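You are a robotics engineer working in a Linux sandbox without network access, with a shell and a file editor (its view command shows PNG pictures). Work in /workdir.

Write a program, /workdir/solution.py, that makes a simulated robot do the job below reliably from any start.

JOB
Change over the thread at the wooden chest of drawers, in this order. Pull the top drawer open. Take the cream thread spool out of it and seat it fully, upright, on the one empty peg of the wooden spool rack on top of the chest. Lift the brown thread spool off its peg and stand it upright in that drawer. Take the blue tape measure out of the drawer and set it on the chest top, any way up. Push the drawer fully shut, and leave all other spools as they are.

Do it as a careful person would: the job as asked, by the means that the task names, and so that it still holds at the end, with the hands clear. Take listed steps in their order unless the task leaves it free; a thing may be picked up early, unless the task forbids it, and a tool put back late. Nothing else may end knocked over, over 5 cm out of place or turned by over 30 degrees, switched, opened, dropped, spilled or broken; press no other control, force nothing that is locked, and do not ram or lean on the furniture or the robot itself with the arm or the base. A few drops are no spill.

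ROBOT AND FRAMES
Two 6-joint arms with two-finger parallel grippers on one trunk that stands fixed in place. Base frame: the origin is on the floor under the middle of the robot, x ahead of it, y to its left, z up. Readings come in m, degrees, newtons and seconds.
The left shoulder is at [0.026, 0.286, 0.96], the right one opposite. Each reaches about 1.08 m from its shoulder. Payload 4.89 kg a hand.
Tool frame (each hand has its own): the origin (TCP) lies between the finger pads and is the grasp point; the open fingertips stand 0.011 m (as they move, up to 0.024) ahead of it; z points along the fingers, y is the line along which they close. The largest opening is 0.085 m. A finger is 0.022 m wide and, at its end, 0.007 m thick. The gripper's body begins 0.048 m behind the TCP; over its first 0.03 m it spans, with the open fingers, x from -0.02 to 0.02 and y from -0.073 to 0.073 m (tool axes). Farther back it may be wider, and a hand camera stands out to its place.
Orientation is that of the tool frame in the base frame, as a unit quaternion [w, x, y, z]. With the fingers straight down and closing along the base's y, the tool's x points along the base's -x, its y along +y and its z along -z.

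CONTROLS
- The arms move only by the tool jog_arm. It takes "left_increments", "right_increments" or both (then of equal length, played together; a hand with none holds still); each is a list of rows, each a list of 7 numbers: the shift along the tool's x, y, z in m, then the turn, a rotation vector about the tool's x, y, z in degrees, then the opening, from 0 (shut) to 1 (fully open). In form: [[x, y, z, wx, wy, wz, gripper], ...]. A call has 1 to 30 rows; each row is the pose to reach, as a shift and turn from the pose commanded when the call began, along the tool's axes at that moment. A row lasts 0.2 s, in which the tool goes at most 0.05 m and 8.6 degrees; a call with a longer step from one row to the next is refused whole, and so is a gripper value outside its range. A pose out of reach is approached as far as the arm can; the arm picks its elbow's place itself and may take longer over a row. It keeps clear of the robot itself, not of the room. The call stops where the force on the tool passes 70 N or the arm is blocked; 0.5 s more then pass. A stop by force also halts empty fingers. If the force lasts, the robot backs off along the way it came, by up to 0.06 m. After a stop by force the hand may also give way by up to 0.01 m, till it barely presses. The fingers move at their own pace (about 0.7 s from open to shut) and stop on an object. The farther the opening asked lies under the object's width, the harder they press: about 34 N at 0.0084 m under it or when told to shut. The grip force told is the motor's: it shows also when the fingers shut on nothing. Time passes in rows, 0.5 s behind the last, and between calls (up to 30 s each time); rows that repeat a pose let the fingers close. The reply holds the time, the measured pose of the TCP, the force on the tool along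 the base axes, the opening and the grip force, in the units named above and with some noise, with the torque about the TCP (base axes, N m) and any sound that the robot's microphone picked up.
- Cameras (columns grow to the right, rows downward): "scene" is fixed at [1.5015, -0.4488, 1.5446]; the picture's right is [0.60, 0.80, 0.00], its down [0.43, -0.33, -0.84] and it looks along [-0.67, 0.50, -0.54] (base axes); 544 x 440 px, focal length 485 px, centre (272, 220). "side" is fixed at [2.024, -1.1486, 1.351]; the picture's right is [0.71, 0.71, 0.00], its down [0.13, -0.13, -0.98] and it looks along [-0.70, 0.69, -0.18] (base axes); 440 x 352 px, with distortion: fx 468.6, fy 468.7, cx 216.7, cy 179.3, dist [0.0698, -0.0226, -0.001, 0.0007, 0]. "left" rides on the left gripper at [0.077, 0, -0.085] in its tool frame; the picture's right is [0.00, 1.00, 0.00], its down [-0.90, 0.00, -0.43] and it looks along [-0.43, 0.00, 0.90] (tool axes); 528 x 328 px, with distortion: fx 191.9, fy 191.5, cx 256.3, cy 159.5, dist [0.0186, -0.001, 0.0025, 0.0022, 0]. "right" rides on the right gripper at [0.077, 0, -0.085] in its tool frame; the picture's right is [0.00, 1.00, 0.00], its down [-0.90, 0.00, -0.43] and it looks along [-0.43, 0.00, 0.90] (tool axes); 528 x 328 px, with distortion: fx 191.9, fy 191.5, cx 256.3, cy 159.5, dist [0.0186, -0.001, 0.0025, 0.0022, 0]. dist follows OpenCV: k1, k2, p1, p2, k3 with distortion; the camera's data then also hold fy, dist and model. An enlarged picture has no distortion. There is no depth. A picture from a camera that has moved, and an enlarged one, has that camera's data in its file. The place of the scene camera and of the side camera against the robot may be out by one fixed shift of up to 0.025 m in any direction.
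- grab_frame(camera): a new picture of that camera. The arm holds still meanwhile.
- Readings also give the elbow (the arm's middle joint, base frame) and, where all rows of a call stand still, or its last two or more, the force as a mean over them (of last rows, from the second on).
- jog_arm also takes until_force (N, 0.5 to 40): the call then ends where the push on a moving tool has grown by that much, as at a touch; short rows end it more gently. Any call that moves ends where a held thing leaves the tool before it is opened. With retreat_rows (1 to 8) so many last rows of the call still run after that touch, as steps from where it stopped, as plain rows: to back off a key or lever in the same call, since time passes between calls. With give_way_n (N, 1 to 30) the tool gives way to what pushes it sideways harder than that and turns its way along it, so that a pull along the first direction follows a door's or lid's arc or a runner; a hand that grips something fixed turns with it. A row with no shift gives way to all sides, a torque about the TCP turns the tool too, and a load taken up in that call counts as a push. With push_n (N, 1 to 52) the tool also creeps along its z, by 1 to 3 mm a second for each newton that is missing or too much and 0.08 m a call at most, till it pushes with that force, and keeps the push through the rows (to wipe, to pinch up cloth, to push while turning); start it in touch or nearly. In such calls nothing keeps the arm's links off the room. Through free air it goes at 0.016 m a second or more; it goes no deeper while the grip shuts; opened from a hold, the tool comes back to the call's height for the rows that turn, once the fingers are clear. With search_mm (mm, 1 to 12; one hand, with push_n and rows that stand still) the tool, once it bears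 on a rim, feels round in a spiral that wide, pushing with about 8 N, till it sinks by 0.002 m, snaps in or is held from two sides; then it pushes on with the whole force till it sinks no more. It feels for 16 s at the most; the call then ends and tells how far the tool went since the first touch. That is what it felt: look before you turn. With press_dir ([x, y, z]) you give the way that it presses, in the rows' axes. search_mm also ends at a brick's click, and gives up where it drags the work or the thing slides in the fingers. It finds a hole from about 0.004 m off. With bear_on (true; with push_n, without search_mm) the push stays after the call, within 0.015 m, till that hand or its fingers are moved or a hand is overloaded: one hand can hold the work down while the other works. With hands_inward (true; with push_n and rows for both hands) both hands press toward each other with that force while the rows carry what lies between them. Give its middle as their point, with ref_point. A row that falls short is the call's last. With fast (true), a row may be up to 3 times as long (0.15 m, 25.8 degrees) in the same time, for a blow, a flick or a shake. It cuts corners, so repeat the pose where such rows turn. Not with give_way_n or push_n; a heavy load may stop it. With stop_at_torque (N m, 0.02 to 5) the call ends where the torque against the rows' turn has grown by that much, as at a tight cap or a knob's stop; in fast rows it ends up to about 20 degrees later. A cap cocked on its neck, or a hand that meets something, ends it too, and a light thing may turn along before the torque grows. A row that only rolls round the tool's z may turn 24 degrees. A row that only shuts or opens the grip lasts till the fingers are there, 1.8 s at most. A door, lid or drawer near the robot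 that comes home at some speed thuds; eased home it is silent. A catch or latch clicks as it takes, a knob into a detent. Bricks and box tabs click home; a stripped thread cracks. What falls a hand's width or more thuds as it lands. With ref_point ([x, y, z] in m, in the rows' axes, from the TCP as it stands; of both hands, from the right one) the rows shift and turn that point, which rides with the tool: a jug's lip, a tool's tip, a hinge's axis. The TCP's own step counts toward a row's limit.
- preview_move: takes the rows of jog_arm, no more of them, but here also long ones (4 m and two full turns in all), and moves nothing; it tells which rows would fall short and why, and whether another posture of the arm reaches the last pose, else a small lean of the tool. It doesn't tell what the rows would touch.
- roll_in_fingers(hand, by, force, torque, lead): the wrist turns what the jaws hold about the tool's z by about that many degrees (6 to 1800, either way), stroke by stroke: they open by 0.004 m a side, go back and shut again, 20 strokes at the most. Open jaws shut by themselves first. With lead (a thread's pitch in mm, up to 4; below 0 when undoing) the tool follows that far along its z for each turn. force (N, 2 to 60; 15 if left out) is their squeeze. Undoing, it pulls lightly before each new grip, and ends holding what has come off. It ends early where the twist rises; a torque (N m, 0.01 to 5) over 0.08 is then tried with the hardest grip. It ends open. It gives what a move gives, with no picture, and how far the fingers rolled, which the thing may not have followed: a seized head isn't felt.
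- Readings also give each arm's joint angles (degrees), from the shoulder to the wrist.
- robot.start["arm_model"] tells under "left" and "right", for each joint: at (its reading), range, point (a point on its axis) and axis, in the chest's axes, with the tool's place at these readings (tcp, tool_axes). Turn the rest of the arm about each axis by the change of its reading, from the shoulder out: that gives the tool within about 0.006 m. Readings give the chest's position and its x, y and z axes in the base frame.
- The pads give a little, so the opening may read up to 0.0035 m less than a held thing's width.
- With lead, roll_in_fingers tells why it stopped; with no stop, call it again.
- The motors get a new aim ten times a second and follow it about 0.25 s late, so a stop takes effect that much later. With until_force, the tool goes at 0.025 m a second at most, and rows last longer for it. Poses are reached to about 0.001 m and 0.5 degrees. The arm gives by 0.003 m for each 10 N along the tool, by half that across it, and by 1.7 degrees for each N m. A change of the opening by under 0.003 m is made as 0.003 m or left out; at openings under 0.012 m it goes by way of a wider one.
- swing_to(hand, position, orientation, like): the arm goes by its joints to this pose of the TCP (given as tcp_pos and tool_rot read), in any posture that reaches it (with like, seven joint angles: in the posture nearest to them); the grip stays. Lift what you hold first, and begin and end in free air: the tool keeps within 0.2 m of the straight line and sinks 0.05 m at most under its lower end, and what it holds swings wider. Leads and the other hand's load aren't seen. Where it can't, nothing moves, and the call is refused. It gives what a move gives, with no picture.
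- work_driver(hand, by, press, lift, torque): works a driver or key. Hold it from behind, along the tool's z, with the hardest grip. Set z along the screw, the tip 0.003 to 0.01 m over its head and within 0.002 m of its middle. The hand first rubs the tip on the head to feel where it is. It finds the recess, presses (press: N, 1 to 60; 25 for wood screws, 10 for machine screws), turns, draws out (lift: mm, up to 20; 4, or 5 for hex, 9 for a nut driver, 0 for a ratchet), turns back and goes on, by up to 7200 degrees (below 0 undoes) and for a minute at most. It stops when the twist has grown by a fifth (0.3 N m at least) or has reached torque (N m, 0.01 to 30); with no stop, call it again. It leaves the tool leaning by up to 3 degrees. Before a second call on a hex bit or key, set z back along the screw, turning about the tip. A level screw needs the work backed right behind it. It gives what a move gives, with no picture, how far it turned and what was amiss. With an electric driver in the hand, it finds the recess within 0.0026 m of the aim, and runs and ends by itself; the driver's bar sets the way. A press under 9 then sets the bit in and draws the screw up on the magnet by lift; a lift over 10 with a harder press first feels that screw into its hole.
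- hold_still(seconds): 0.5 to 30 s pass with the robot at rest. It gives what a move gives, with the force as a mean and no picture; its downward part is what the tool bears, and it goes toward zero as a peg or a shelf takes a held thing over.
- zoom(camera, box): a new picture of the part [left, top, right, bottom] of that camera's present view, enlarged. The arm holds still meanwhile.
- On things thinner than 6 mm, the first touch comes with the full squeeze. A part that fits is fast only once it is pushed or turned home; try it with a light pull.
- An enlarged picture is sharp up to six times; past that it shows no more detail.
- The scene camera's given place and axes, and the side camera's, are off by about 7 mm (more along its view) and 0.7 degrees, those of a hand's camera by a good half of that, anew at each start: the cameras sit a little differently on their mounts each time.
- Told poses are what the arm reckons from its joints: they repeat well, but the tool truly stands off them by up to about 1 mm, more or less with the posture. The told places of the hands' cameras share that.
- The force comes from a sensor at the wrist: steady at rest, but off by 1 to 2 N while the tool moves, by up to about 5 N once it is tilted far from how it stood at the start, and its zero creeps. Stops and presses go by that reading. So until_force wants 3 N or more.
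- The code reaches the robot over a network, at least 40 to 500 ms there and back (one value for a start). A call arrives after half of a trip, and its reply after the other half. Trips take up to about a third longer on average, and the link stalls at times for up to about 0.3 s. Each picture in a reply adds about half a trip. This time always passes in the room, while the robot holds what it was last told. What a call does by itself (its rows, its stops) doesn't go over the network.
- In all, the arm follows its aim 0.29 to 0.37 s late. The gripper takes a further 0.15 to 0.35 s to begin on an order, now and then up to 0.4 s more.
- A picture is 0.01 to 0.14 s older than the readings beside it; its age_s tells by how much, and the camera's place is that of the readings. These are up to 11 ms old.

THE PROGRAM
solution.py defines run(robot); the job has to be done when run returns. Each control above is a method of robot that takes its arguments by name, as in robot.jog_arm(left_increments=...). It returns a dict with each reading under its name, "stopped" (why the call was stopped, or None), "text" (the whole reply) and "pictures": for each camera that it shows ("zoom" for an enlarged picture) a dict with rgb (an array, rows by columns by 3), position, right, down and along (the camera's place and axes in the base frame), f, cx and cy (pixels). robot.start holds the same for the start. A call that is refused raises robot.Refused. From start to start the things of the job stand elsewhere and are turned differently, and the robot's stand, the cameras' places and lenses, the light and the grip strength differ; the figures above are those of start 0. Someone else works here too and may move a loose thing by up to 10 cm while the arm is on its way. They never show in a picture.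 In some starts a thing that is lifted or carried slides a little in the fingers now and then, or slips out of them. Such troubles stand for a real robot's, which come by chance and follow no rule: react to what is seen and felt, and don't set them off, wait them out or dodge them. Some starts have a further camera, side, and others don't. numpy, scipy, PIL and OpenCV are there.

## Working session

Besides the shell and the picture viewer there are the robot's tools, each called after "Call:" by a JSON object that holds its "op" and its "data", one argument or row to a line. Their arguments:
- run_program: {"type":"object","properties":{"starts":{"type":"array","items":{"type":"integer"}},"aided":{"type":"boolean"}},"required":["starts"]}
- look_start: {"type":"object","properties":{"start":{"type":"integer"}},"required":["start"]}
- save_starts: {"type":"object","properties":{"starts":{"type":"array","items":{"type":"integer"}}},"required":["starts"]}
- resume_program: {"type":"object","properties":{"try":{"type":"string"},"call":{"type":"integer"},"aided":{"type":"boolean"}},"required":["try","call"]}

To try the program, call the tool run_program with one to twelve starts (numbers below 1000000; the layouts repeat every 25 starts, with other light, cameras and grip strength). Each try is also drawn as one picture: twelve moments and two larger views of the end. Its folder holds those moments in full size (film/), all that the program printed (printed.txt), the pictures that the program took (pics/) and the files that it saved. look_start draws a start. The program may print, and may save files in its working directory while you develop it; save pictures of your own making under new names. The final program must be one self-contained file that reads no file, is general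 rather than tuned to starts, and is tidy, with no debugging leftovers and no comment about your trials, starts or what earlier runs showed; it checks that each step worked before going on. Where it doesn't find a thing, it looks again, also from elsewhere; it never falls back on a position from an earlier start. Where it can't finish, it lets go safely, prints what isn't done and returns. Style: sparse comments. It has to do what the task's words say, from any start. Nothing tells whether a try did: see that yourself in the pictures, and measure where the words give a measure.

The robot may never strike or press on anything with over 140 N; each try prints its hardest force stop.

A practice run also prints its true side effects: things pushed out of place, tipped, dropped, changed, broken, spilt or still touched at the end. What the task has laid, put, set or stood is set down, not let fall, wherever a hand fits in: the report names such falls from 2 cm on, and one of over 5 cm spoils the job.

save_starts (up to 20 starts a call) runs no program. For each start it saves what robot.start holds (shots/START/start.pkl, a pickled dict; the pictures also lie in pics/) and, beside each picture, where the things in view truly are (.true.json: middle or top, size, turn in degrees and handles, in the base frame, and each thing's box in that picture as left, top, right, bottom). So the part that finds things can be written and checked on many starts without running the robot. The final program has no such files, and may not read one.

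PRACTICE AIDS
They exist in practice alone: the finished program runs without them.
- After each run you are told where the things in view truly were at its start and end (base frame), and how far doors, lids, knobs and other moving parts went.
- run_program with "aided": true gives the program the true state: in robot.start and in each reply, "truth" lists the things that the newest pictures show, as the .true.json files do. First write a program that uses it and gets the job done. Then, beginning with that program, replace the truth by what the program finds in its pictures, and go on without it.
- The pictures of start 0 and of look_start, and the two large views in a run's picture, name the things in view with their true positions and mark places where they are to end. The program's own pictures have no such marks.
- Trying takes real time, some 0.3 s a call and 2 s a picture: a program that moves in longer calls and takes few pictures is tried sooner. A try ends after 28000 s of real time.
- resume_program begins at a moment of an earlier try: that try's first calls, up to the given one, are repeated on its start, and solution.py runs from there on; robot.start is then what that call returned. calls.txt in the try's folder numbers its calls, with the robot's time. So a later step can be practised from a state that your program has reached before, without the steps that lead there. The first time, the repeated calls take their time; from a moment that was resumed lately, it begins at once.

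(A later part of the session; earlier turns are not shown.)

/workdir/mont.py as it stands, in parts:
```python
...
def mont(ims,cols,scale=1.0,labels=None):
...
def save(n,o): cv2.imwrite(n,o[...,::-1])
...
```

```bash
cd /workdir; ls; ls src runs v | head -120; cat lib.py mont.py; cat src/0_const.py src/a_kin.py src/b_view.py
```

```text
lib.py
mont.py
pics
runs
shots
solution.py
src
start0
summ.py
t1.py
t2.py
t3.py
t4.py
t5.py
t6.py
t7.py
t8.py
v
runs:
003_start24
004_start0
004_start1
004_start24
005_start16
006_start24
006_start3
007_start2

src:
0_const.py
a_kin.py
a_kin_full.py
b_view.py
c_world.py
d_chest.py
x_e2.py
x_e3.py
x_explore.py
x_geo.py
x_head.py

v:
a.png
m_left.png
m_right.png
m_scene.png
m_side.png
import glob,pickle,json,time
for _f in ('0_const','a_kin','b_view','c_world','d_chest','e_things','f_arm','g_job'):
    try: _s=open(f'/workdir/src/{_f}.py').read()
    except FileNotFoundError: continue
    exec(compile(_s,_f,'exec'))
from mont import mont,save
np.set_printoptions(precision=4,suppress=True,linewidth=200)
def truth(s):
    T={}
    for f in glob.glob(f'/workdir/shots/{s}/pics/*.true.json'):
        for t in json.load(open(f))['things']: T[t['name']]=t
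    return T
def true_chest(s):
    t=truth(s%25)['notions chest top']; return Frame(*t['top'][:2],math.radians(t['yaw']))
def start(s): return pickle.load(open(f'/workdir/shots/{s}/start.pkl','rb'))
STARTS=sorted(int(d.split('/')[-1]) for d in glob.glob('/workdir/shots/*'))
def wrap(a): return (a+math.pi)%(2*math.pi)-math.pi
import pickle,numpy as np,cv2,sys
def mont(ims,cols,scale=1.0,labels=None):
    ims=[cv2.resize(i,None,fx=scale,fy=scale,interpolation=cv2.INTER_AREA if scale<1 else cv2.INTER_CUBIC) for i in ims]
    h=max(i.shape[0] for i in ims);w=max(i.shape[1] for i in ims)
    rows=(len(ims)+cols-1)//cols
    o=np.zeros((rows*h,cols*w,3),np.uint8)
    for k,i in enumerate(ims):
        r,c=divmod(k,cols)
        o[r*h:r*h+i.shape[0],c*w:c*w+i.shape[1]]=i
        if labels: cv2.putText(o,str(labels[k]),(c*w+4,r*h+18),0,0.6,(255,255,0),2)
    return o
def save(n,o): cv2.imwrite(n,o[...,::-1])
if __name__=='__main__':
    S=[pickle.load(open(f'shots/{s}/start.pkl','rb')) for s in range(25)]
    for c in ['scene','left','right']:
        save(f'v/m_{c}.png',mont([s['pictures'][c]['rgb'] for s in S],5,0.72,list(range(25))))
"""Thread changeover at a chest of drawers."""
import heapq
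import itertools
import math

import cv2
import numpy as np
from scipy.optimize import least_squares
from scipy.spatial.transform import Rotation

UP = np.array([0.0, 0.0, 1.0])
FULL_GAP = 0.085
PIXEL_MIDDLE = 0.5
EYE = np.array([0.077, 0.0, -0.085])

# Sizes of the furniture and the things; the chest's own axes are u (along the front) and v (toward the back).
TOP_HALF, TOP_Z = np.array([0.4, 0.225]), 0.95
FRONT_V, TRAVEL = -0.215, 0.343
KNOB_U, KNOB_V, KNOB_Z, KNOB_WIDTH = 0.201, -0.238, 0.831, 0.034
INSIDE_U, INSIDE_V, FLOOR_Z, RIM_Z = 0.348, (-0.187, 0.175), 0.769, 0.892
SPOOL_R, SPOOL_H, BORE_R, REEL_H = 0.0145, 0.054, 0.0042, 0.043
RACK_HALF, RACK_Z, PEG_H = (0.05, 0.14), 0.962, 0.038
PEGS = np.array([(u, v, 0.0) for u in (-0.023, 0.023) for v in np.arange(-2, 3) * 0.052])
TAPE_SIZE = np.array([0.072, 0.032, 0.067])


class Trouble(Exception):
    """A step did not go as it should."""


def unit(v):
    v = np.asarray(v, float)
    return v / np.maximum(np.linalg.norm(v, axis=-1, keepdims=True), 1e-12)


def rotm(vec):
    return Rotation.from_rotvec(vec).as_matrix()


def rotv(mat):
    return Rotation.from_matrix(mat).as_rotvec()


def dot(a, b):
    return np.sum(a * b, axis=-1)


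def angle_about(axis, a, b):
    return np.arctan2(dot(axis, np.cross(a, b)), dot(a, b) - dot(a, axis) * dot(b, axis))


def tool_axes(heading, lean, flip=False):
    """Fingers leaning from straight down toward the heading, closing level; the camera is above unless flipped."""
    h = np.array([math.cos(heading), math.sin(heading), 0.0])
    z = math.sin(lean) * h - math.cos(lean) * UP
    x = (math.cos(lean) * h + math.sin(lean) * UP) * (-1 if flip else 1)
    return np.column_stack([x, np.cross(z, x), z])


class Kinematics:
    """Closed-form model of one arm."""

    JOINTS = [0, 1, 3, 4, 5, 6]

    def __init__(self, model, origin):
        j = self.JOINTS
        self.q0 = np.radians(model["at"])[j]
        self.limits = np.radians(model["range"])[j]
        self.pts = np.array(model["point"])[j] + origin
        self.axes = unit(np.array(model["axis"])[j])
        self.tcp = np.array(model["tcp"]) + origin
        self.rot = np.array(model["tool_axes"]).T
        p, a = self.pts, self.axes
        centre = p[4] + a[4] * dot(self.tcp - p[4], a[4])
        self.hand = dot(self.tcp - centre, self.rot[:, 2])
        self.offset = dot(centre - p[0], a[1])
        self.link5 = dot(centre - p[3], a[4])
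        self.ahead = np.cross(a[1], UP)
        flat = lambda v: np.array([dot(v, self.ahead), v[2]])
        self.upper, self.fore = flat(p[2] - p[1]), flat(p[3] - p[2])
        self.lateral = [dot(v - p[0], a[1]) for v in p[1:4]]
        self.foot = np.array([p[0, 0], p[0, 1], p[1, 2]])

    def solve(self, pos, rot, wrist=1):
        """Joint angles, the points along the arm, and the least margin to a limit (below 0: out of reach)."""
        pos = np.atleast_2d(pos)
        rot = np.broadcast_to(rot, (len(pos), 3, 3))
        a, z = self.axes, rot[:, :, 2]
        centre = pos - self.hand * z
        d = centre - self.foot
        radius = np.maximum(np.hypot(d[:, 0], d[:, 1]), abs(self.offset) + 1e-6)
        yaw = np.arctan2(d[:, 1], d[:, 0]) - np.arcsin(self.offset / radius)
        ahead = np.stack([np.cos(yaw), np.sin(yaw), 0 * yaw], -1)
        side = np.cross(UP, ahead)
        a5 = wrist * unit(np.cross(side, z)) * np.sign(dot(np.cross(a[1], self.rot[:, 2]), a[4]))
        w1 = centre - self.link5 * a5 - self.foot
        r, h = dot(w1, ahead), w1[:, 2]
        l1, l2 = np.linalg.norm(self.upper), np.linalg.norm(self.fore)
        cos_bend = (r * r + h * h - l1 * l1 - l2 * l2) / (2 * l1 * l2)
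        bend = np.arccos(np.clip(cos_bend, -1, 1))
        lean = np.arctan2(r, h) - np.arctan2(l2 * np.sin(bend), l1 + l2 * np.cos(bend))
        lean0, fore0 = math.atan2(*self.upper), math.atan2(*self.fore)
        pitch = np.arctan2(dot(a5, ahead), a5[:, 2]) - math.atan2(dot(a[4], self.ahead), a[4][2])
        s5, s6 = dot(a[3], a[1]), dot(a[5], self.rot[:, 2])
        dq = np.stack([
            angle_about(a[0], self.ahead, ahead),
            lean - lean0,
            bend - (fore0 - lean0),
            np.sign(s5) * (pitch - (lean + bend - fore0)),
            angle_about(a5, side, z) - angle_about(a[4], a[1], self.rot[:, 2]),
            np.sign(s6) * (angle_about(z, a5, rot[:, :, 0]) - angle_about(self.rot[:, 2], a[4], self.rot[:, 0])),
        ], -1)
        middle = self.limits.mean(1)
        q = (self.q0 + dq - middle + np.pi) % (2 * np.pi) - np.pi + middle
        margin = np.minimum(q - self.limits[:, 0], self.limits[:, 1] - q).min(1)
        margin = np.minimum(margin, np.arccos(np.clip(np.abs(dot(side, z)), 0, 1)))
        margin = np.where(cos_bend > 1, 1 - cos_bend - 0.04, margin)
        elbow = self.foot + l1 * (np.sin(lean)[:, None] * ahead + np.cos(lean)[:, None] * UP)
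        wrist1 = self.foot + r[:, None] * ahead + h[:, None] * UP
        chain = np.stack([
            self.foot + self.lateral[0] * side, elbow + self.lateral[0] * side, elbow + self.lateral[1] * side,
            wrist1 + self.lateral[2] * side, wrist1 + self.offset * side, centre], 1)
        return q, chain, margin

    def forward(self, q):
        rot, shift = np.eye(3), np.zeros(3)
        for p, a, d in zip(self.pts, self.axes, q - self.q0):
            step = rotm(a * d)
            rot, shift = rot @ step, shift + rot @ (p - step @ p)
        return rot @ self.tcp + shift, rot @ self.rot


class View:
    """One picture with its camera."""

    def __init__(self, pic):
        self.rgb = np.asarray(pic["rgb"])
        self.origin = np.array(pic["position"], float)
        self.axes = rotm(rotv(np.column_stack([pic["right"], pic["down"], pic["along"]])))
        self.focal = np.array([pic["f"], pic.get("fy", pic["f"])], float)
        self.centre = np.array([pic["cx"], pic["cy"]], float) - PIXEL_MIDDLE
        self.dist = np.array(pic.get("dist", np.zeros(5)), float)
        self.size = np.array(self.rgb.shape[1::-1])

    def warp(self, xy):
        k1, k2, p1, p2, k3 = self.dist
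        x, y = xy[..., 0], xy[..., 1]
        r2 = np.minimum(x * x + y * y, 4.0)
        gain = 1 + r2 * (k1 + r2 * (k2 + r2 * k3))
        return np.stack([x * gain + 2 * p1 * x * y + p2 * (r2 + 2 * x * x),
                         y * gain + p1 * (r2 + 2 * y * y) + 2 * p2 * x * y], -1)

    def project(self, pts):
        local = (np.asarray(pts) - self.origin) @ self.axes
        return self.warp(local[..., :2] / np.maximum(local[..., 2:], 1e-3)) * self.focal + self.centre

    def rays(self, px):
        target = (np.asarray(px, float) - self.centre) / self.focal
        xy = target
        for _ in range(6):
            xy = xy + target - self.warp(xy)
        return unit(np.concatenate([xy, np.ones_like(xy[..., :1])], -1) @ self.axes.T)

    def hit(self, px, point, normal=UP):
        ray = self.rays(px)
        return self.origin + ray * (dot(point - self.origin, normal) / dot(ray, normal))[..., None]

    def sees(self, pts, border=1):
        px = self.project(pts)
        return np.all((px >= border) & (px <= self.size - 1 - border), axis=-1)

    def sample(self, pts, image=None):
        image = self.rgb if image is None else image
        px = np.clip(self.project(pts), -5, 5000).astype(np.float32)
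        grid = px if px.ndim == 3 else px.reshape(-1, 1, 2)
        out = cv2.remap(image, grid[..., 0], grid[..., 1], cv2.INTER_LINEAR, borderMode=cv2.BORDER_REPLICATE)
        return out.reshape(px.shape[:-1] + image.shape[2:])
```

```bash
cd /workdir; cat src/c_world.py src/d_chest.py t7.py; cat src/x_head.py
```

```text
def tip_ahead(gap):
    return 0.024 - 0.013 * (gap / FULL_GAP) ** 2.9


def hand_balls(gap):
    """The hand as balls (x, y, z, radius) in the tool frame; the first FINGER_BALLS are the fingers."""
    tip, y = tip_ahead(gap), gap / 2
    fingers, rest = [], []
    for s in (-1, 1):
        fingers += [(x, s * (y + 0.0035), tip - 0.004, 0.004) for x in (-0.0075, 0, 0.0075)]
        fingers += [(x, s * (y + 0.0065), tip - d, 0.0065) for x in (-0.0055, 0, 0.0055)
                    for d in (0.011, 0.019, 0.027, 0.035)]
        rest += [(x, s * (y + d), tip - 0.048, 0.0105) for x in (-0.005, 0.005) for d in (0.007, 0.021)]
        rest += [(0, s * ((y + 0.023) * (1 - t) + 0.059 * t), (tip - 0.05) * (1 - t) - 0.085 * t, 0.011)
                 for t in (0.33, 0.66, 1)]
        rest += [(x, s * (y / 2 + 0.011), tip / 2 - 0.06, 0.009) for x in (-0.01, 0.01)]
        rest += [(0, s * 0.013, -0.068, 0.021), (0, s * 0.026, -0.086, 0.021)]
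        rest += [(-0.043, s * 0.009, z, 0.015) for z in (-0.092, -0.112)]
    rest += [(0.027 * math.cos(t), 0.027 * math.sin(t), -0.108, 0.012) for t in np.arange(8) * math.pi / 4]
    rest += [(0, 0, z, 0.04) for z in (-0.127, -0.15, -0.175, -0.2)]
    rest += [(0.081, 0, -0.1, 0.022), (0.052, 0, -0.115, 0.011)]
    return np.array(fingers + rest)


def arm_balls(chain, rot):
    """The links as balls: upper arm (6), forearm (9), first wrist housing (2), the other wrist housings (6)."""
    shoulder, elbow_in, elbow_out, wrist1, wrist2, centre = np.moveaxis(chain, 1, 0)
    parts = [(shoulder, elbow_in, np.linspace(0, 1, 6), [0.075, 0.06, 0.055, 0.055, 0.06, 0.075]),
             (elbow_out, wrist1, np.linspace(0, 0.92, 9), [0.065] + [0.045] * 8),
             (wrist1, wrist2, [-0.22, 0.3], [0.048] * 2),
             (wrist2, centre, [-0.27, 0.1, 0.5, 1.0], [0.048] * 4),
             (centre, centre - rot[:, :, 2], [0.03, -0.03], [0.048, 0.042])]
    pts = [a[:, None] + np.reshape(t, (1, -1, 1)) * (b - a)[:, None] for a, b, t, _ in parts]
    return np.concatenate(pts, 1), np.concatenate([r for *_, r in parts])


def ball_gap(a, ra, b, rb):
    sq = dot(a, a)[:, :, None] + dot(b, b)[:, None] - 2 * a @ np.swapaxes(b, 1, 2)
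    return (np.sqrt(np.maximum(sq, 0)) - ra[:, None] - rb).min((1, 2))


class Solids:
    """Upright boxes and cylinders that the robot has to keep clear of."""

    def __init__(self):
        self.items = []

    def box(self, centre, half, yaw=0.0, rounding=0.0):
        self.items.append((np.array(centre, float), np.array(half, float), yaw, rounding))

    def post(self, foot, radius, height):
        self.box(foot + UP * height / 2, [0, 0, height / 2], 0.0, radius)

    def distance(self, pts, reach=0.16):
        """Signed distance of each point to the nearest solid, capped at reach."""
        x, y, z = (np.ascontiguousarray(pts[..., i], np.float32).ravel() for i in range(3))
        best = np.full(len(x), reach, np.float32)
        for centre, half, yaw, rounding in self.items:
            c, s = math.cos(yaw), math.sin(yaw)
            wide = np.array([abs(c) * half[0] + abs(s) * half[1], abs(s) * half[0] + abs(c) * half[1]]) + rounding
            near = np.flatnonzero((np.abs(z - centre[2]) < half[2] + best) & (np.abs(x - centre[0]) < wide[0] + best)
                                  & (np.abs(y - centre[1]) < wide[1] + best))
            dx, dy = x[near] - centre[0], y[near] - centre[1]
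            a, b = np.abs(c * dx + s * dy) - half[0], np.abs(c * dy - s * dx) - half[1]
            flat = np.hypot(np.maximum(a, 0), np.maximum(b, 0)) + np.minimum(np.maximum(a, b), 0) - rounding
            tall = np.abs(z[near] - centre[2]) - half[2]
            d = np.hypot(np.maximum(flat, 0), np.maximum(tall, 0)) + np.minimum(np.maximum(flat, tall), 0)
            best[near] = np.minimum(best[near], d)
        return best.reshape(pts.shape[:-1])


class Frame:
    """A place and a turn on the floor."""

    def __init__(self, x, y, yaw):
        self.origin, self.yaw = np.array([x, y, 0.0]), yaw
        self.axes = rotm(UP * yaw)

    def at(self, *pts):
        return self.origin + np.asarray(pts[0] if len(pts) == 1 else pts, float) @ self.axes.T

    def local(self, pts):
        return (np.asarray(pts) - self.origin) @ self.axes


def plane_grid(frame, half, z, step):
    u, v = (np.arange(-round(h / step), round(h / step) + 1) * step for h in half)
    return frame.at(np.stack([*np.meshgrid(u, v), np.full((len(v), len(u)), z)], -1))


def warmth_and_light(rgb):
    log = np.log(cv2.GaussianBlur(rgb.astype(np.float32), (0, 0), 0.7) + 12)
    return np.dstack([log[..., 0] - log[..., 2], log[..., 1]])


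def wood_level(feature):
    """The warmth that parts wood from wall and floor."""
    warmth = feature[..., 0][feature[..., 1] > np.percentile(feature[..., 1], 40)]
    scaled = np.clip(warmth * 170 + 20, 0, 255).astype(np.uint8)
    return (cv2.threshold(scaled, 0, 255, cv2.THRESH_OTSU)[0] - 20) / 170


def search_chest(view, near=None):
    """The place where the chest's outline covers the most wood and the least of anything else, and the share of wood."""
    feature = warmth_and_light(view.rgb)
    wood = np.clip((feature[..., 0] - wood_level(feature)) / 0.08, -1.5, 1)
    wood = np.where(feature[..., 1] > 4.0, wood, -0.3)
    sums = np.pad(np.cumsum(wood, 1), ((0, 0), (1, 0)))
    corners = np.array([(u * TOP_HALF[0], v * TOP_HALF[1], TOP_Z) for u, v in ((-1, -1), (1, -1), (1, 1), (-1, 1))])
    corners = np.r_[corners, corners * (0.96, 0.96, 0.1)]
    ends = np.array([(i, i // 4 * 4 + (i + 1) % 4) for i in range(8)] + [(i, i + 4) for i in range(4)])
    rows = np.arange(2, view.size[1], 6)

    def cover(places):
        c, s = np.cos(places[:, 2:]), np.sin(places[:, 2:])
        u, v, z = corners.T
        px = view.project(np.stack([places[:, :1] + c * u - s * v, places[:, 1:2] + s * u + c * v, z + 0 * c], -1))
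        a, b = (px[:, ends[:, i], :, None].astype(np.float32) for i in (0, 1))
        t = (rows.astype(np.float32) - a[:, :, 1]) / (b[:, :, 1] - a[:, :, 1] + 1e-3)
        x, crosses = a[:, :, 0] + t * (b[:, :, 0] - a[:, :, 0]), (t >= 0) & (t <= 1)
        left = np.clip(np.where(crosses, x, 1e4).min(1), 0, view.size[0]).astype(int)
        right = np.maximum(np.clip(np.where(crosses, x, 0).max(1), 0, view.size[0]).astype(int), left)
        return (sums[rows, right] - sums[rows, left]).sum(1), (right - left).sum(1)

    def lattice(middle, shift, turn, counts):
        steps = [np.linspace(-r, r, n) for r, n in zip((shift, shift, turn), counts)]
        return middle + np.stack(np.meshgrid(*steps), -1).reshape(-1, 3)

    if near is None:
        places = lattice(np.r_[view.hit(view.size / 2, UP * TOP_Z)[:2], 0], 0.6, 1.5, (21, 21, 23))
    else:
        places = lattice(np.r_[near.origin[:2], near.yaw], 0.1, 0.1, (7, 7, 5))
    scores = np.concatenate([cover(part)[0] for part in np.array_split(places, 12)])
    results = []
    for place in places[np.argsort(-scores)[:12 if near is None else 3]]:
        for size in (0.04, 0.03, 0.02, 0.01, 0.005):
            around = lattice(place, size, 2 * size, (5, 5, 5))
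            score, area = cover(around)
            place = around[score.argmax()]
        results.append((score.max(), score.max() / max(area[score.argmax()], 1), *place))
    _, share, x, y, yaw = max(results)
    if near is None and Frame(x, y, yaw).local(view.origin)[1] > 0:
        yaw += math.pi
    return Frame(x, y, yaw), share


def fit_chest(chest, views, reach):
    """Refines the chest's place on the rim of its top; also tells how many points of the rim agree."""
    rim, out = [], []
    for axis, sign in itertools.product((0, 1), (-1, 1)):
        for t in np.arange(-TOP_HALF[1 - axis] + 0.03, TOP_HALF[1 - axis] - 0.02, 0.015):
            p = np.array([t, t, TOP_Z])
            p[axis] = sign * TOP_HALF[axis]
            rim.append(p)
            out.append(np.eye(3)[axis] * sign)
    rim, out = np.array(rim), np.array(out)
    features, misses = [warmth_and_light(view.rgb) for view in views], []
    for span in (reach, reach / 2, 0.006):
        offsets = np.arange(-span - 0.004, span + 0.0041, 0.0005)
        found, index = [], []
        for view, feature in zip(views, features):
            lines = chest.at(rim[:, None] + offsets[:, None] * out[:, None])
            along = np.cross(UP, out) @ chest.axes.T
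            f = np.mean([view.sample(lines + d * along[:, None], feature) for d in (-0.005, 0, 0.005)], 0)
            drop = np.maximum((f[:, :-6] - f[:, 6:]) / (0.2, 0.4), 0).sum(-1)
            peak = drop.argmax(1)
            good = view.sees(lines).all(1) & (drop.max(1) > 0.2) & (f[..., 1].min(1) > f[:, 0, 1] - 1.3)
            good &= f[:, 0, 0] > np.percentile(feature[..., 0], 95) - 0.45
            found.append(lines[np.arange(len(rim)), peak + 3][good])
            index.append(np.flatnonzero(good))
        found, index = np.concatenate(found), np.concatenate(index)
        start = np.array([*chest.origin[:2], chest.yaw])

        def misfit(x):
            return np.r_[dot(Frame(*x).local(found) - rim[index], out[index]), (x - start) * 0.05]

        fit = least_squares(misfit, start, loss="cauchy", f_scale=span / 5)
        chest, misses = Frame(*fit.x), np.abs(fit.fun[:-3])
    return chest, [int(np.sum((misses < 0.003) & (out[index, axis] != 0))) for axis in (0, 1)]


def find_discs(view, frame, half, z):
    """Pixels of the middles of the white spool ends that lie about at height z, with their level of white."""
    span = np.linalg.norm(frame.at(0, 0, z) - view.origin) / view.focal[0]
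    step = float(np.clip(span * 0.8, 0.0006, 0.001))
    grid = plane_grid(frame, half, z, step)
    pale = cv2.GaussianBlur(view.rgb.astype(np.float32), (0, 0), max(0.4 * step / span, 0.3)).min(2)
    flat = view.sample(grid, pale)
    n = round(0.018 / step)
    radius = np.hypot(*np.mgrid[-n:n + 1, -n:n + 1]) * step

    def ring(image, low, high):
        kernel = ((radius >= low) & (radius <= high)).astype(np.float32)
        return cv2.filter2D(image, -1, kernel / kernel.sum())

    white = ring(flat, 0.0065, 0.0115)
    rough = np.sqrt(np.maximum(ring(flat * flat, 0.0065, 0.0115) - white ** 2, 0))
    score = (white - ring(flat, 0, 0.003) - 2 * rough) / (white + 10)
    score *= white > 0.97 * ring(flat, 0.0155, 0.018)
    peaks = (score > 0.1) & (score == cv2.dilate(score, np.ones((n, n)))) & (white > 0.45 * np.percentile(pale, 99))
    discs = []
    for row, col in np.argwhere(peaks):
        middle = centre_bore(view, pale, grid[row, col], np.eye(3))
        if middle is not None:
            discs.append(view.project(middle))
    return np.reshape(discs, (-1, 2))


def centre_bore(view, pale, middle, axes):
    """Centres a point on the bore in a spool's end, in the plane of the first two axes; None if there is no bore."""
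    turn = np.arange(32) * math.pi / 16
    spokes = np.outer(np.cos(turn), axes[:, 0]) + np.outer(np.sin(turn), axes[:, 1])
    radii = np.arange(0.0005, 0.0105, 0.0001)
    for _ in range(3):
        pts = middle + spokes[:, None] * radii[:, None]
        if not view.sees(pts).all():
            return None
        level = view.sample(pts, pale)
        white, dark = np.median(level[:, -25:]), level[:, :35].min(1, keepdims=True)
        if np.median(dark) > 0.85 * white or np.percentile(level[:, -25:], 8) < 0.75 * white:
            return None
        share = np.clip((white - level) / np.maximum(white - dark, 1), 0, 1)
        share[np.arange(len(radii)) < level[:, :35].argmin(1)[:, None]] = 1
        edge = radii[0] + np.clip((share - 0.25) / 0.5, 0, 1).sum(1) * 0.0001
        middle = middle + 2 * np.mean(edge[:, None] * spokes, 0)
    return middle if 0.0028 < edge.mean() < 0.0058 and edge.std() < 0.0009 else None


def fit_rack(tops, prior_yaw):
    """The rack's frame from the tops of the spools on it, and the peg of each (-1: none)."""
    if len(tops) < 5:
        return None, None
    tops = np.asarray(tops) * (1, 1, 0)
    best = (0, None)
    for a, b in itertools.combinations(tops, 2):
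        if abs(np.linalg.norm(b - a) - 0.104) > 0.008:
            continue
        yaw = math.atan2(*(b - a)[1::-1]) - math.pi / 2
        yaw = prior_yaw + (yaw - prior_yaw + math.pi / 2) % math.pi - math.pi / 2
        for peg in PEGS:
            frame = Frame(*((a + b) / 2 - rotm(UP * yaw) @ peg)[:2], yaw)
            miss = np.linalg.norm(tops[:, None] - frame.at(PEGS), axis=2).min(0)
            votes = np.sum(np.maximum(1 - (miss / 0.014) ** 2, 0))
            if votes > best[0]:
                best = (votes, frame)
    if best[0] < 4:
        return None, None
    return settle_rack(best[1], tops)


def settle_rack(rack, tops):
    miss = np.linalg.norm((tops[:, None] - rack.at(PEGS))[..., :2], axis=2)
    pegs = np.where(miss.min(1) < 0.012, miss.argmin(1), -1)
    on, start = pegs >= 0, np.array([*rack.origin[:2], rack.yaw])

    def misfit(x):
        return np.r_[(Frame(*x).at(PEGS[pegs[on]]) - tops[on])[:, :2].ravel(), (x - start) * 0.01]

    return Frame(*least_squares(misfit, start, loss="soft_l1", f_scale=0.0007).x), pegs
from lib import *
for s in STARTS:
    st=start(s); v=View(st['pictures']['scene']); T=true_chest(s); t0=time.time()
    c,sc=search_chest(v); t1=time.time()
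    print(s,round(sc,2),(T.local(c.origin)[:2]*1000).round(),round(math.degrees(wrap(c.yaw-T.yaw)),1),end=' | ')
    v=View(st['pictures']['side']);c,sc=search_chest(v)
    print(round(sc,2),(T.local(c.origin)[:2]*1000).round(),round(math.degrees(wrap(c.yaw-T.yaw)),1),round(t1-t0,1))

import os, pickle, time
from scipy.spatial.transform import Slerp
class A:
    def __init__(s, robot, hand):
        s.r, s.h, s.last, s.grip = robot, hand, robot.start, 1.0
    def pose(s):
        w,x,y,z = s.last[s.h+'_tool_rot']
        return np.array(s.last[s.h+'_tcp_pos']), Rotation.from_quat([x,y,z,w]).as_matrix()
    def go(s, p, R=None, grip=None, step=0.04, **kw):
        if grip is not None: s.grip = grip
        while True:
            p0,R0 = s.pose()
            if R is None: R = R0
            d = R0.T@(p-p0); w = np.degrees(rotv(R0.T@R))
            n = max(1,int(math.ceil(max(np.linalg.norm(d)/step, np.linalg.norm(w)/7))))
            rows = [[*(d*k/n),*(w*k/n),s.grip] for k in range(1,min(n,30)+1)]
            s.last = s.r.jog_arm(**{s.h+'_increments':[[float(v) for v in r] for r in rows]}, **kw)
            log('go',p.round(3),s.last[s.h+'_tcp_pos'],s.last[s.h+'_contact_force'],s.last[s.h+'_finger_gap'],s.last['stopped'],list(s.last['pictures']))
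            if n<=30 or s.last['stopped']: return s.last

LOG=open('log.txt','w')
def log(*a): print(*a,file=LOG,flush=True)
def proj(c,p):
    d=np.asarray(p)-c['position']; z=d@c['along']
    return np.array([c['cx']+c['f']*(d@c['right'])/z, c['cy']+c['f']*(d@c['down'])/z]), z
```

View /workdir/v/m_scene.png

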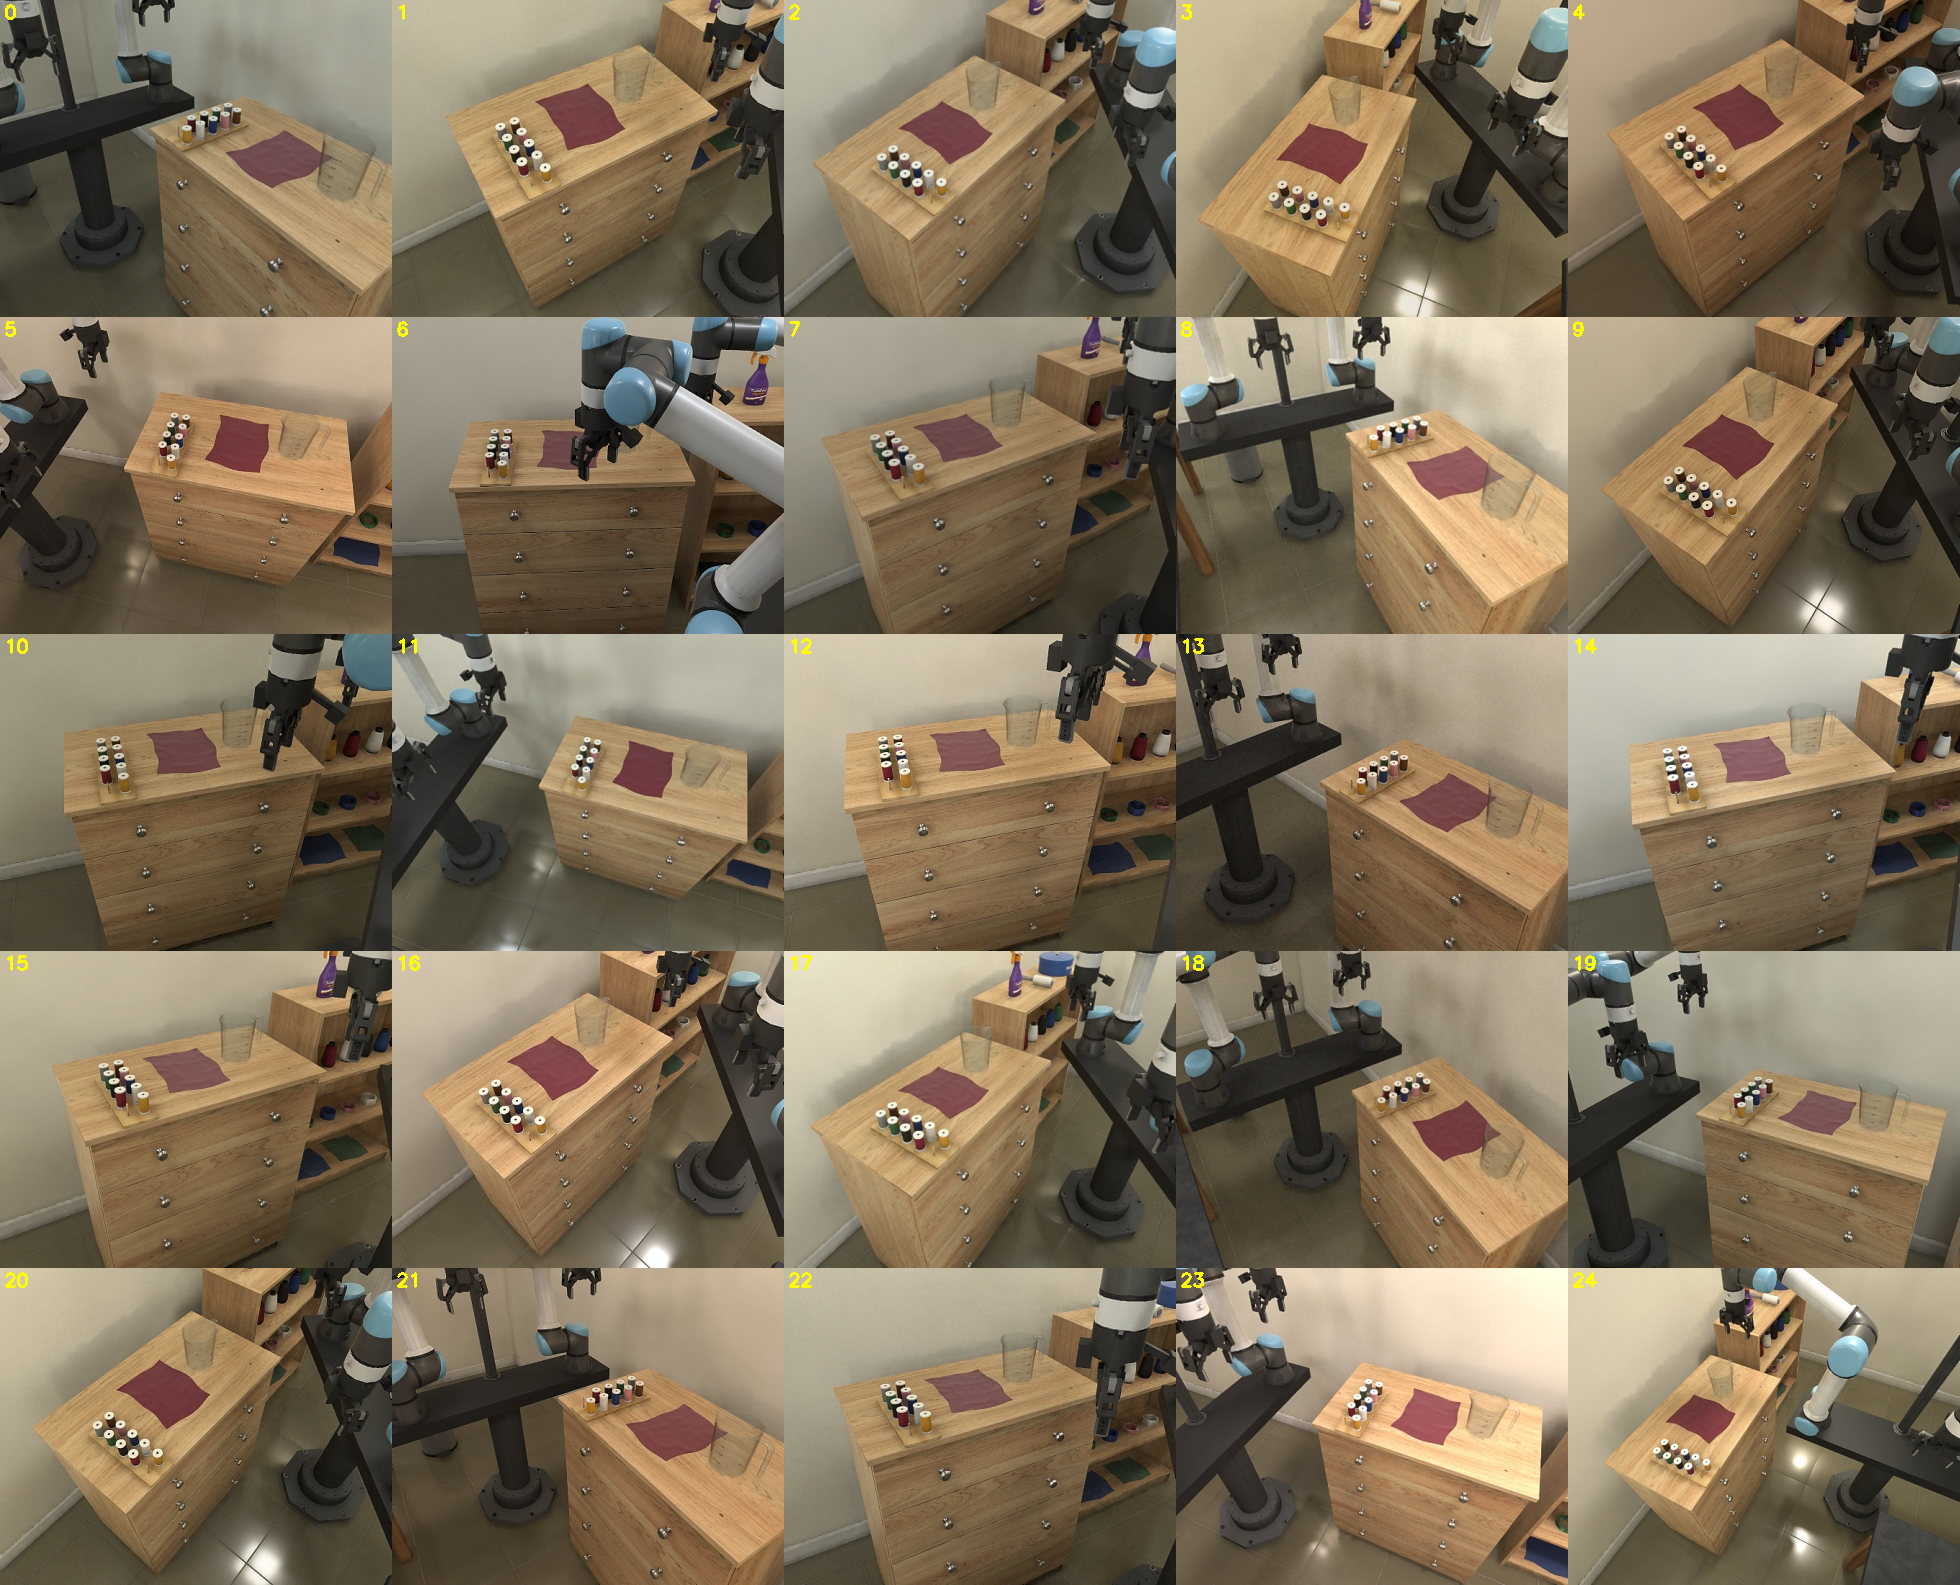

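```bash
cd /workdir; cat t8.py; cat t6.py | head -40; cat src/x_e2.py
```

```text
from lib import *
ims=[]
for s in (0,26,21,43,23,33):
    v=View(start(s)['pictures']['scene']); f=warmth_and_light(v.rgb)
    im=v.rgb.copy(); T=true_chest(s)
    cv2.polylines(im,[v.project(T.at([(-.4,-.225,.95),(.4,-.225,.95),(.4,.225,.95),(-.4,.225,.95)])).astype('i4')],True,(0,255,0))
    for p in find_discs(v,T,TOP_HALF+0.06,RACK_Z+SPOOL_H): cv2.circle(im,tuple(p.round().astype(int).tolist()),2,(255,0,0),-1)
    ims+=[im,np.dstack([np.clip(f[...,0]*255,0,255).astype('u1')]*3)]
save('v/a.png',mont(ims,4,0.85))
FULL_GAP=0.085
for f in ('a_kin','c_world'): exec(open(f'src/{f}.py').read())
import pickle,glob,re
np.set_printoptions(precision=3,suppress=True,linewidth=200)
res=pickle.load(open(glob.glob('runs/007*/prev.pkl')[0],'rb'))
st=pickle.load(open('shots/2/start.pkl','rb'))
K={h:Kinematics(st['arm_model'][h],np.array(st['chest position'])) for h in ['left','right']}
okv=[]
hb=hand_balls(.085)
for h,Q,t,r in res:
    k=K[h]; F=[k.forward(q) for q in Q]; P=np.array([f[0] for f in F]);R=np.array([f[1] for f in F])
    q,ch,m=k.solve(P,R); A,ra=arm_balls(ch,R); H=P[:,None]+hb[:,:3]@np.swapaxes(R,1,2)
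    g1=ball_gap(H,hb[:,3],A[:,:17],ra[:17]); g2=ball_gap(A[:,20:],ra[20:],A[:,:14],ra[:14])
    mm=re.search(r'\(row (\d+): ([^;]*)',t)
    if mm:
        i=int(mm[1])-1
        if g1[i]>0.012 : print(h,mm[2],np.degrees(Q[i]).round(),g1[i].round(3),g2[i].round(3),P[i])
        else: print('ok',g1[i].round(3),end='; ')
    else: okv.append((g1.min(),g2.min()))
print(np.sort(np.array(okv),0)[:12].T)
def run(robot):
    T = {t['name']:t for t in robot.start['truth']}
    top = T['notions chest top']; yaw = math.radians(top['yaw']); C = rotm([0,0,yaw]); o = np.array([*top['top'][:2],0])
    W = lambda *p: o + C@np.array(p)
    hand = 'left' if abs(top['yaw']+135)<1 else 'right'
    a = A(robot, hand); out=[]
    def snap(tag,box=None,cam=None):
        cam=cam or hand
        r=robot.zoom(camera=cam,box=box) if box else robot.grab_frame(camera=cam)
        out.append(dict(tag=tag,cam=cam,pic=r['pictures']['zoom' if box else cam],pose=a.pose(),truth=r.get('truth'),keys=list(r)))
        pickle.dump(out,open('pics.pkl','wb'))
    R = tool_axes(yaw+math.pi/2, math.radians(62))
    k = Kinematics(robot.start['arm_model'][hand], np.array(robot.start['chest position']))
    knob = W(-.201,-.237,.831)
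    q0=np.radians(robot.start[hand+'_joint angles'])[k.JOINTS]
    pre = knob - R[:,2]*0.10
    high = pre + UP*0.25
    q1=k.solve(high,R)[0][0]
    for f in (0.33,0.66,1):
        p,r = k.forward(q0+(q1-q0)*f); p[2]=max(p[2],1.16); a.go(p,r)
    snap('high')
    a.go(pre,R)
    snap('pre'); snap('pre',[180,100,340,200])
    a.go(knob,R,grip=0.8,step=0.02)
    snap('at',[130,120,394,284])
    a.go(knob,R,grip=0.0)
    snap('held',[130,120,394,284])
    r=a.go(knob-C[:,1]*0.10,R,step=0.01)
    for d in (0.12,0.14,0.16,0.18,0.2,0.26,0.32,0.35):
        r=a.go(knob-C[:,1]*d,R,step=0.01,until_force=25)
        if r['stopped']: break
    snap('open',cam='scene');snap('open',cam='side')
    a.go(a.pose()[0]+C[:,1]*0.004,R)
    a.go(a.pose()[0],R,grip=0.8)
    a.go(a.pose()[0]-R[:,2]*0.05,R,grip=1)
    a.go(a.pose()[0]+UP*0.2,R)
    for p,hd,ln in (((-.15,-.42,1.08),90,20),((-.25,-.40,1.05),90,40),((-.15,-.35,1.08),130,35)):
        a.go(W(*p),tool_axes(yaw+math.radians(hd), math.radians(ln))); snap('drawer')
    for p,hd,ln in (((-.25,-.2,1.12),90,40),((-.25,-.2,1.12),120,50),((-.25,-.2,1.1),90,20)):
        a.go(W(*p),tool_axes(yaw+math.radians(hd), math.radians(ln))); snap('rack');snap('rack',[130,60,394,224])
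```

```bash
cd /workdir; cat > t9.py <<'E'
from lib import *
P=pickle.load(open('runs/006_start3/pics.pkl','rb'))
ims=[P[i]['pic']['rgb'] for i in (0,1,2,3,7,8,9,10,11,12,13,15)]
save('v/a.png',mont(ims,3,1.2,[0,1,2,3,7,8,9,10,11,12,13,15]))
for t in P[7]['truth']: print(t)
E
python3 t9.py
```

```text
{'name': 'top notions chest drawer', 'centre': [0.555, 0.294, 0.81], 'handles': [[0.577, 0.556, 0.831], [0.293, 0.272, 0.831]], 'moves': 'slides', 'axis': [-0.71, 0.71, 0.0], 'now': 0.343, 'shut_open': [0.0, 0.343]}
{'name': 'thread spool', 'centre': [0.691, 0.37, 0.796], 'size': [0.029, 0.029, 0.054], 'yaw': 37.0, 'tilt': 0, 'foot_top_z': [0.769, 0.823]}
{'name': 'free peg', 'top': [0.904, 0.33, 0.962], 'size': [0.032, 0.032], 'yaw': -135.0}
{'name': 'thread spool', 'centre': [1.019, 0.151, 0.989], 'size': [0.029, 0.029, 0.054], 'yaw': -135.0, 'tilt': 0, 'foot_top_z': [0.962, 1.016]}
{'name': 'top notions chest drawer inside', 'top': [0.598, 0.25, 0.769], 'size': [0.687, 0.354], 'yaw': -135.0}
{'name': 'tape measure', 'centre': [0.782, 0.346, 0.803], 'size': [0.072, 0.032, 0.067], 'yaw': 113.0, 'tilt': 1, 'foot_top_z': [0.769, 0.836]}
{'name': 'notions chest top', 'top': [0.845, 0.004, 0.95], 'size': [0.788, 0.438], 'yaw': -135.0}
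{'name': 'thread spool', 'centre': [0.872, 0.298, 0.989], 'size': [0.029, 0.029, 0.054], 'yaw': -135.0, 'tilt': 0, 'foot_top_z': [0.962, 1.016]}
{'name': 'silk reel', 'centre': [0.634, 0.356, 0.791], 'size': [0.028, 0.028, 0.043], 'yaw': 135.0, 'tilt': 0, 'foot_top_z': [0.769, 0.812]}
{'name': 'silk reel', 'centre': [0.704, 0.427, 0.791], 'size': [0.028, 0.028, 0.043], 'yaw': 135.0, 'tilt': 0, 'foot_top_z': [0.769, 0.812]}
{'name': 'thread spool', 'centre': [0.909, 0.261, 0.989], 'size': [0.029, 0.029, 0.054], 'yaw': -135.0, 'tilt': 0, 'foot_top_z': [0.962, 1.016]}
{'name': 'thread spool', 'centre': [0.941, 0.293, 0.989], 'size': [0.029, 0.029, 0.054], 'yaw': -135.0, 'tilt': 0, 'foot_top_z': [0.962, 1.016]}
{'name': 'silk reel', 'centre': [0.563, 0.286, 0.791], 'size': [0.028, 0.028, 0.043], 'yaw': 135.0, 'tilt': 0, 'foot_top_z': [0.769, 0.812]}
{'name': 'thread spool', 'centre': [0.945, 0.224, 0.989], 'size': [0.029, 0.029, 0.054], 'yaw': -135.0, 'tilt': 0, 'foot_top_z': [0.962, 1.016]}
{'name': 'thread spool', 'centre': [0.978, 0.257, 0.989], 'size': [0.029, 0.029, 0.054], 'yaw': -135.0, 'tilt': 0, 'foot_top_z': [0.962, 1.016]}
{'name': 'spool rack', 'centre': [0.962, 0.24, 0.975], 'size': [0.1, 0.28, 0.05], 'yaw': -135.0, 'tilt': 0, 'foot_top_z': [0.95, 1.0]}
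```

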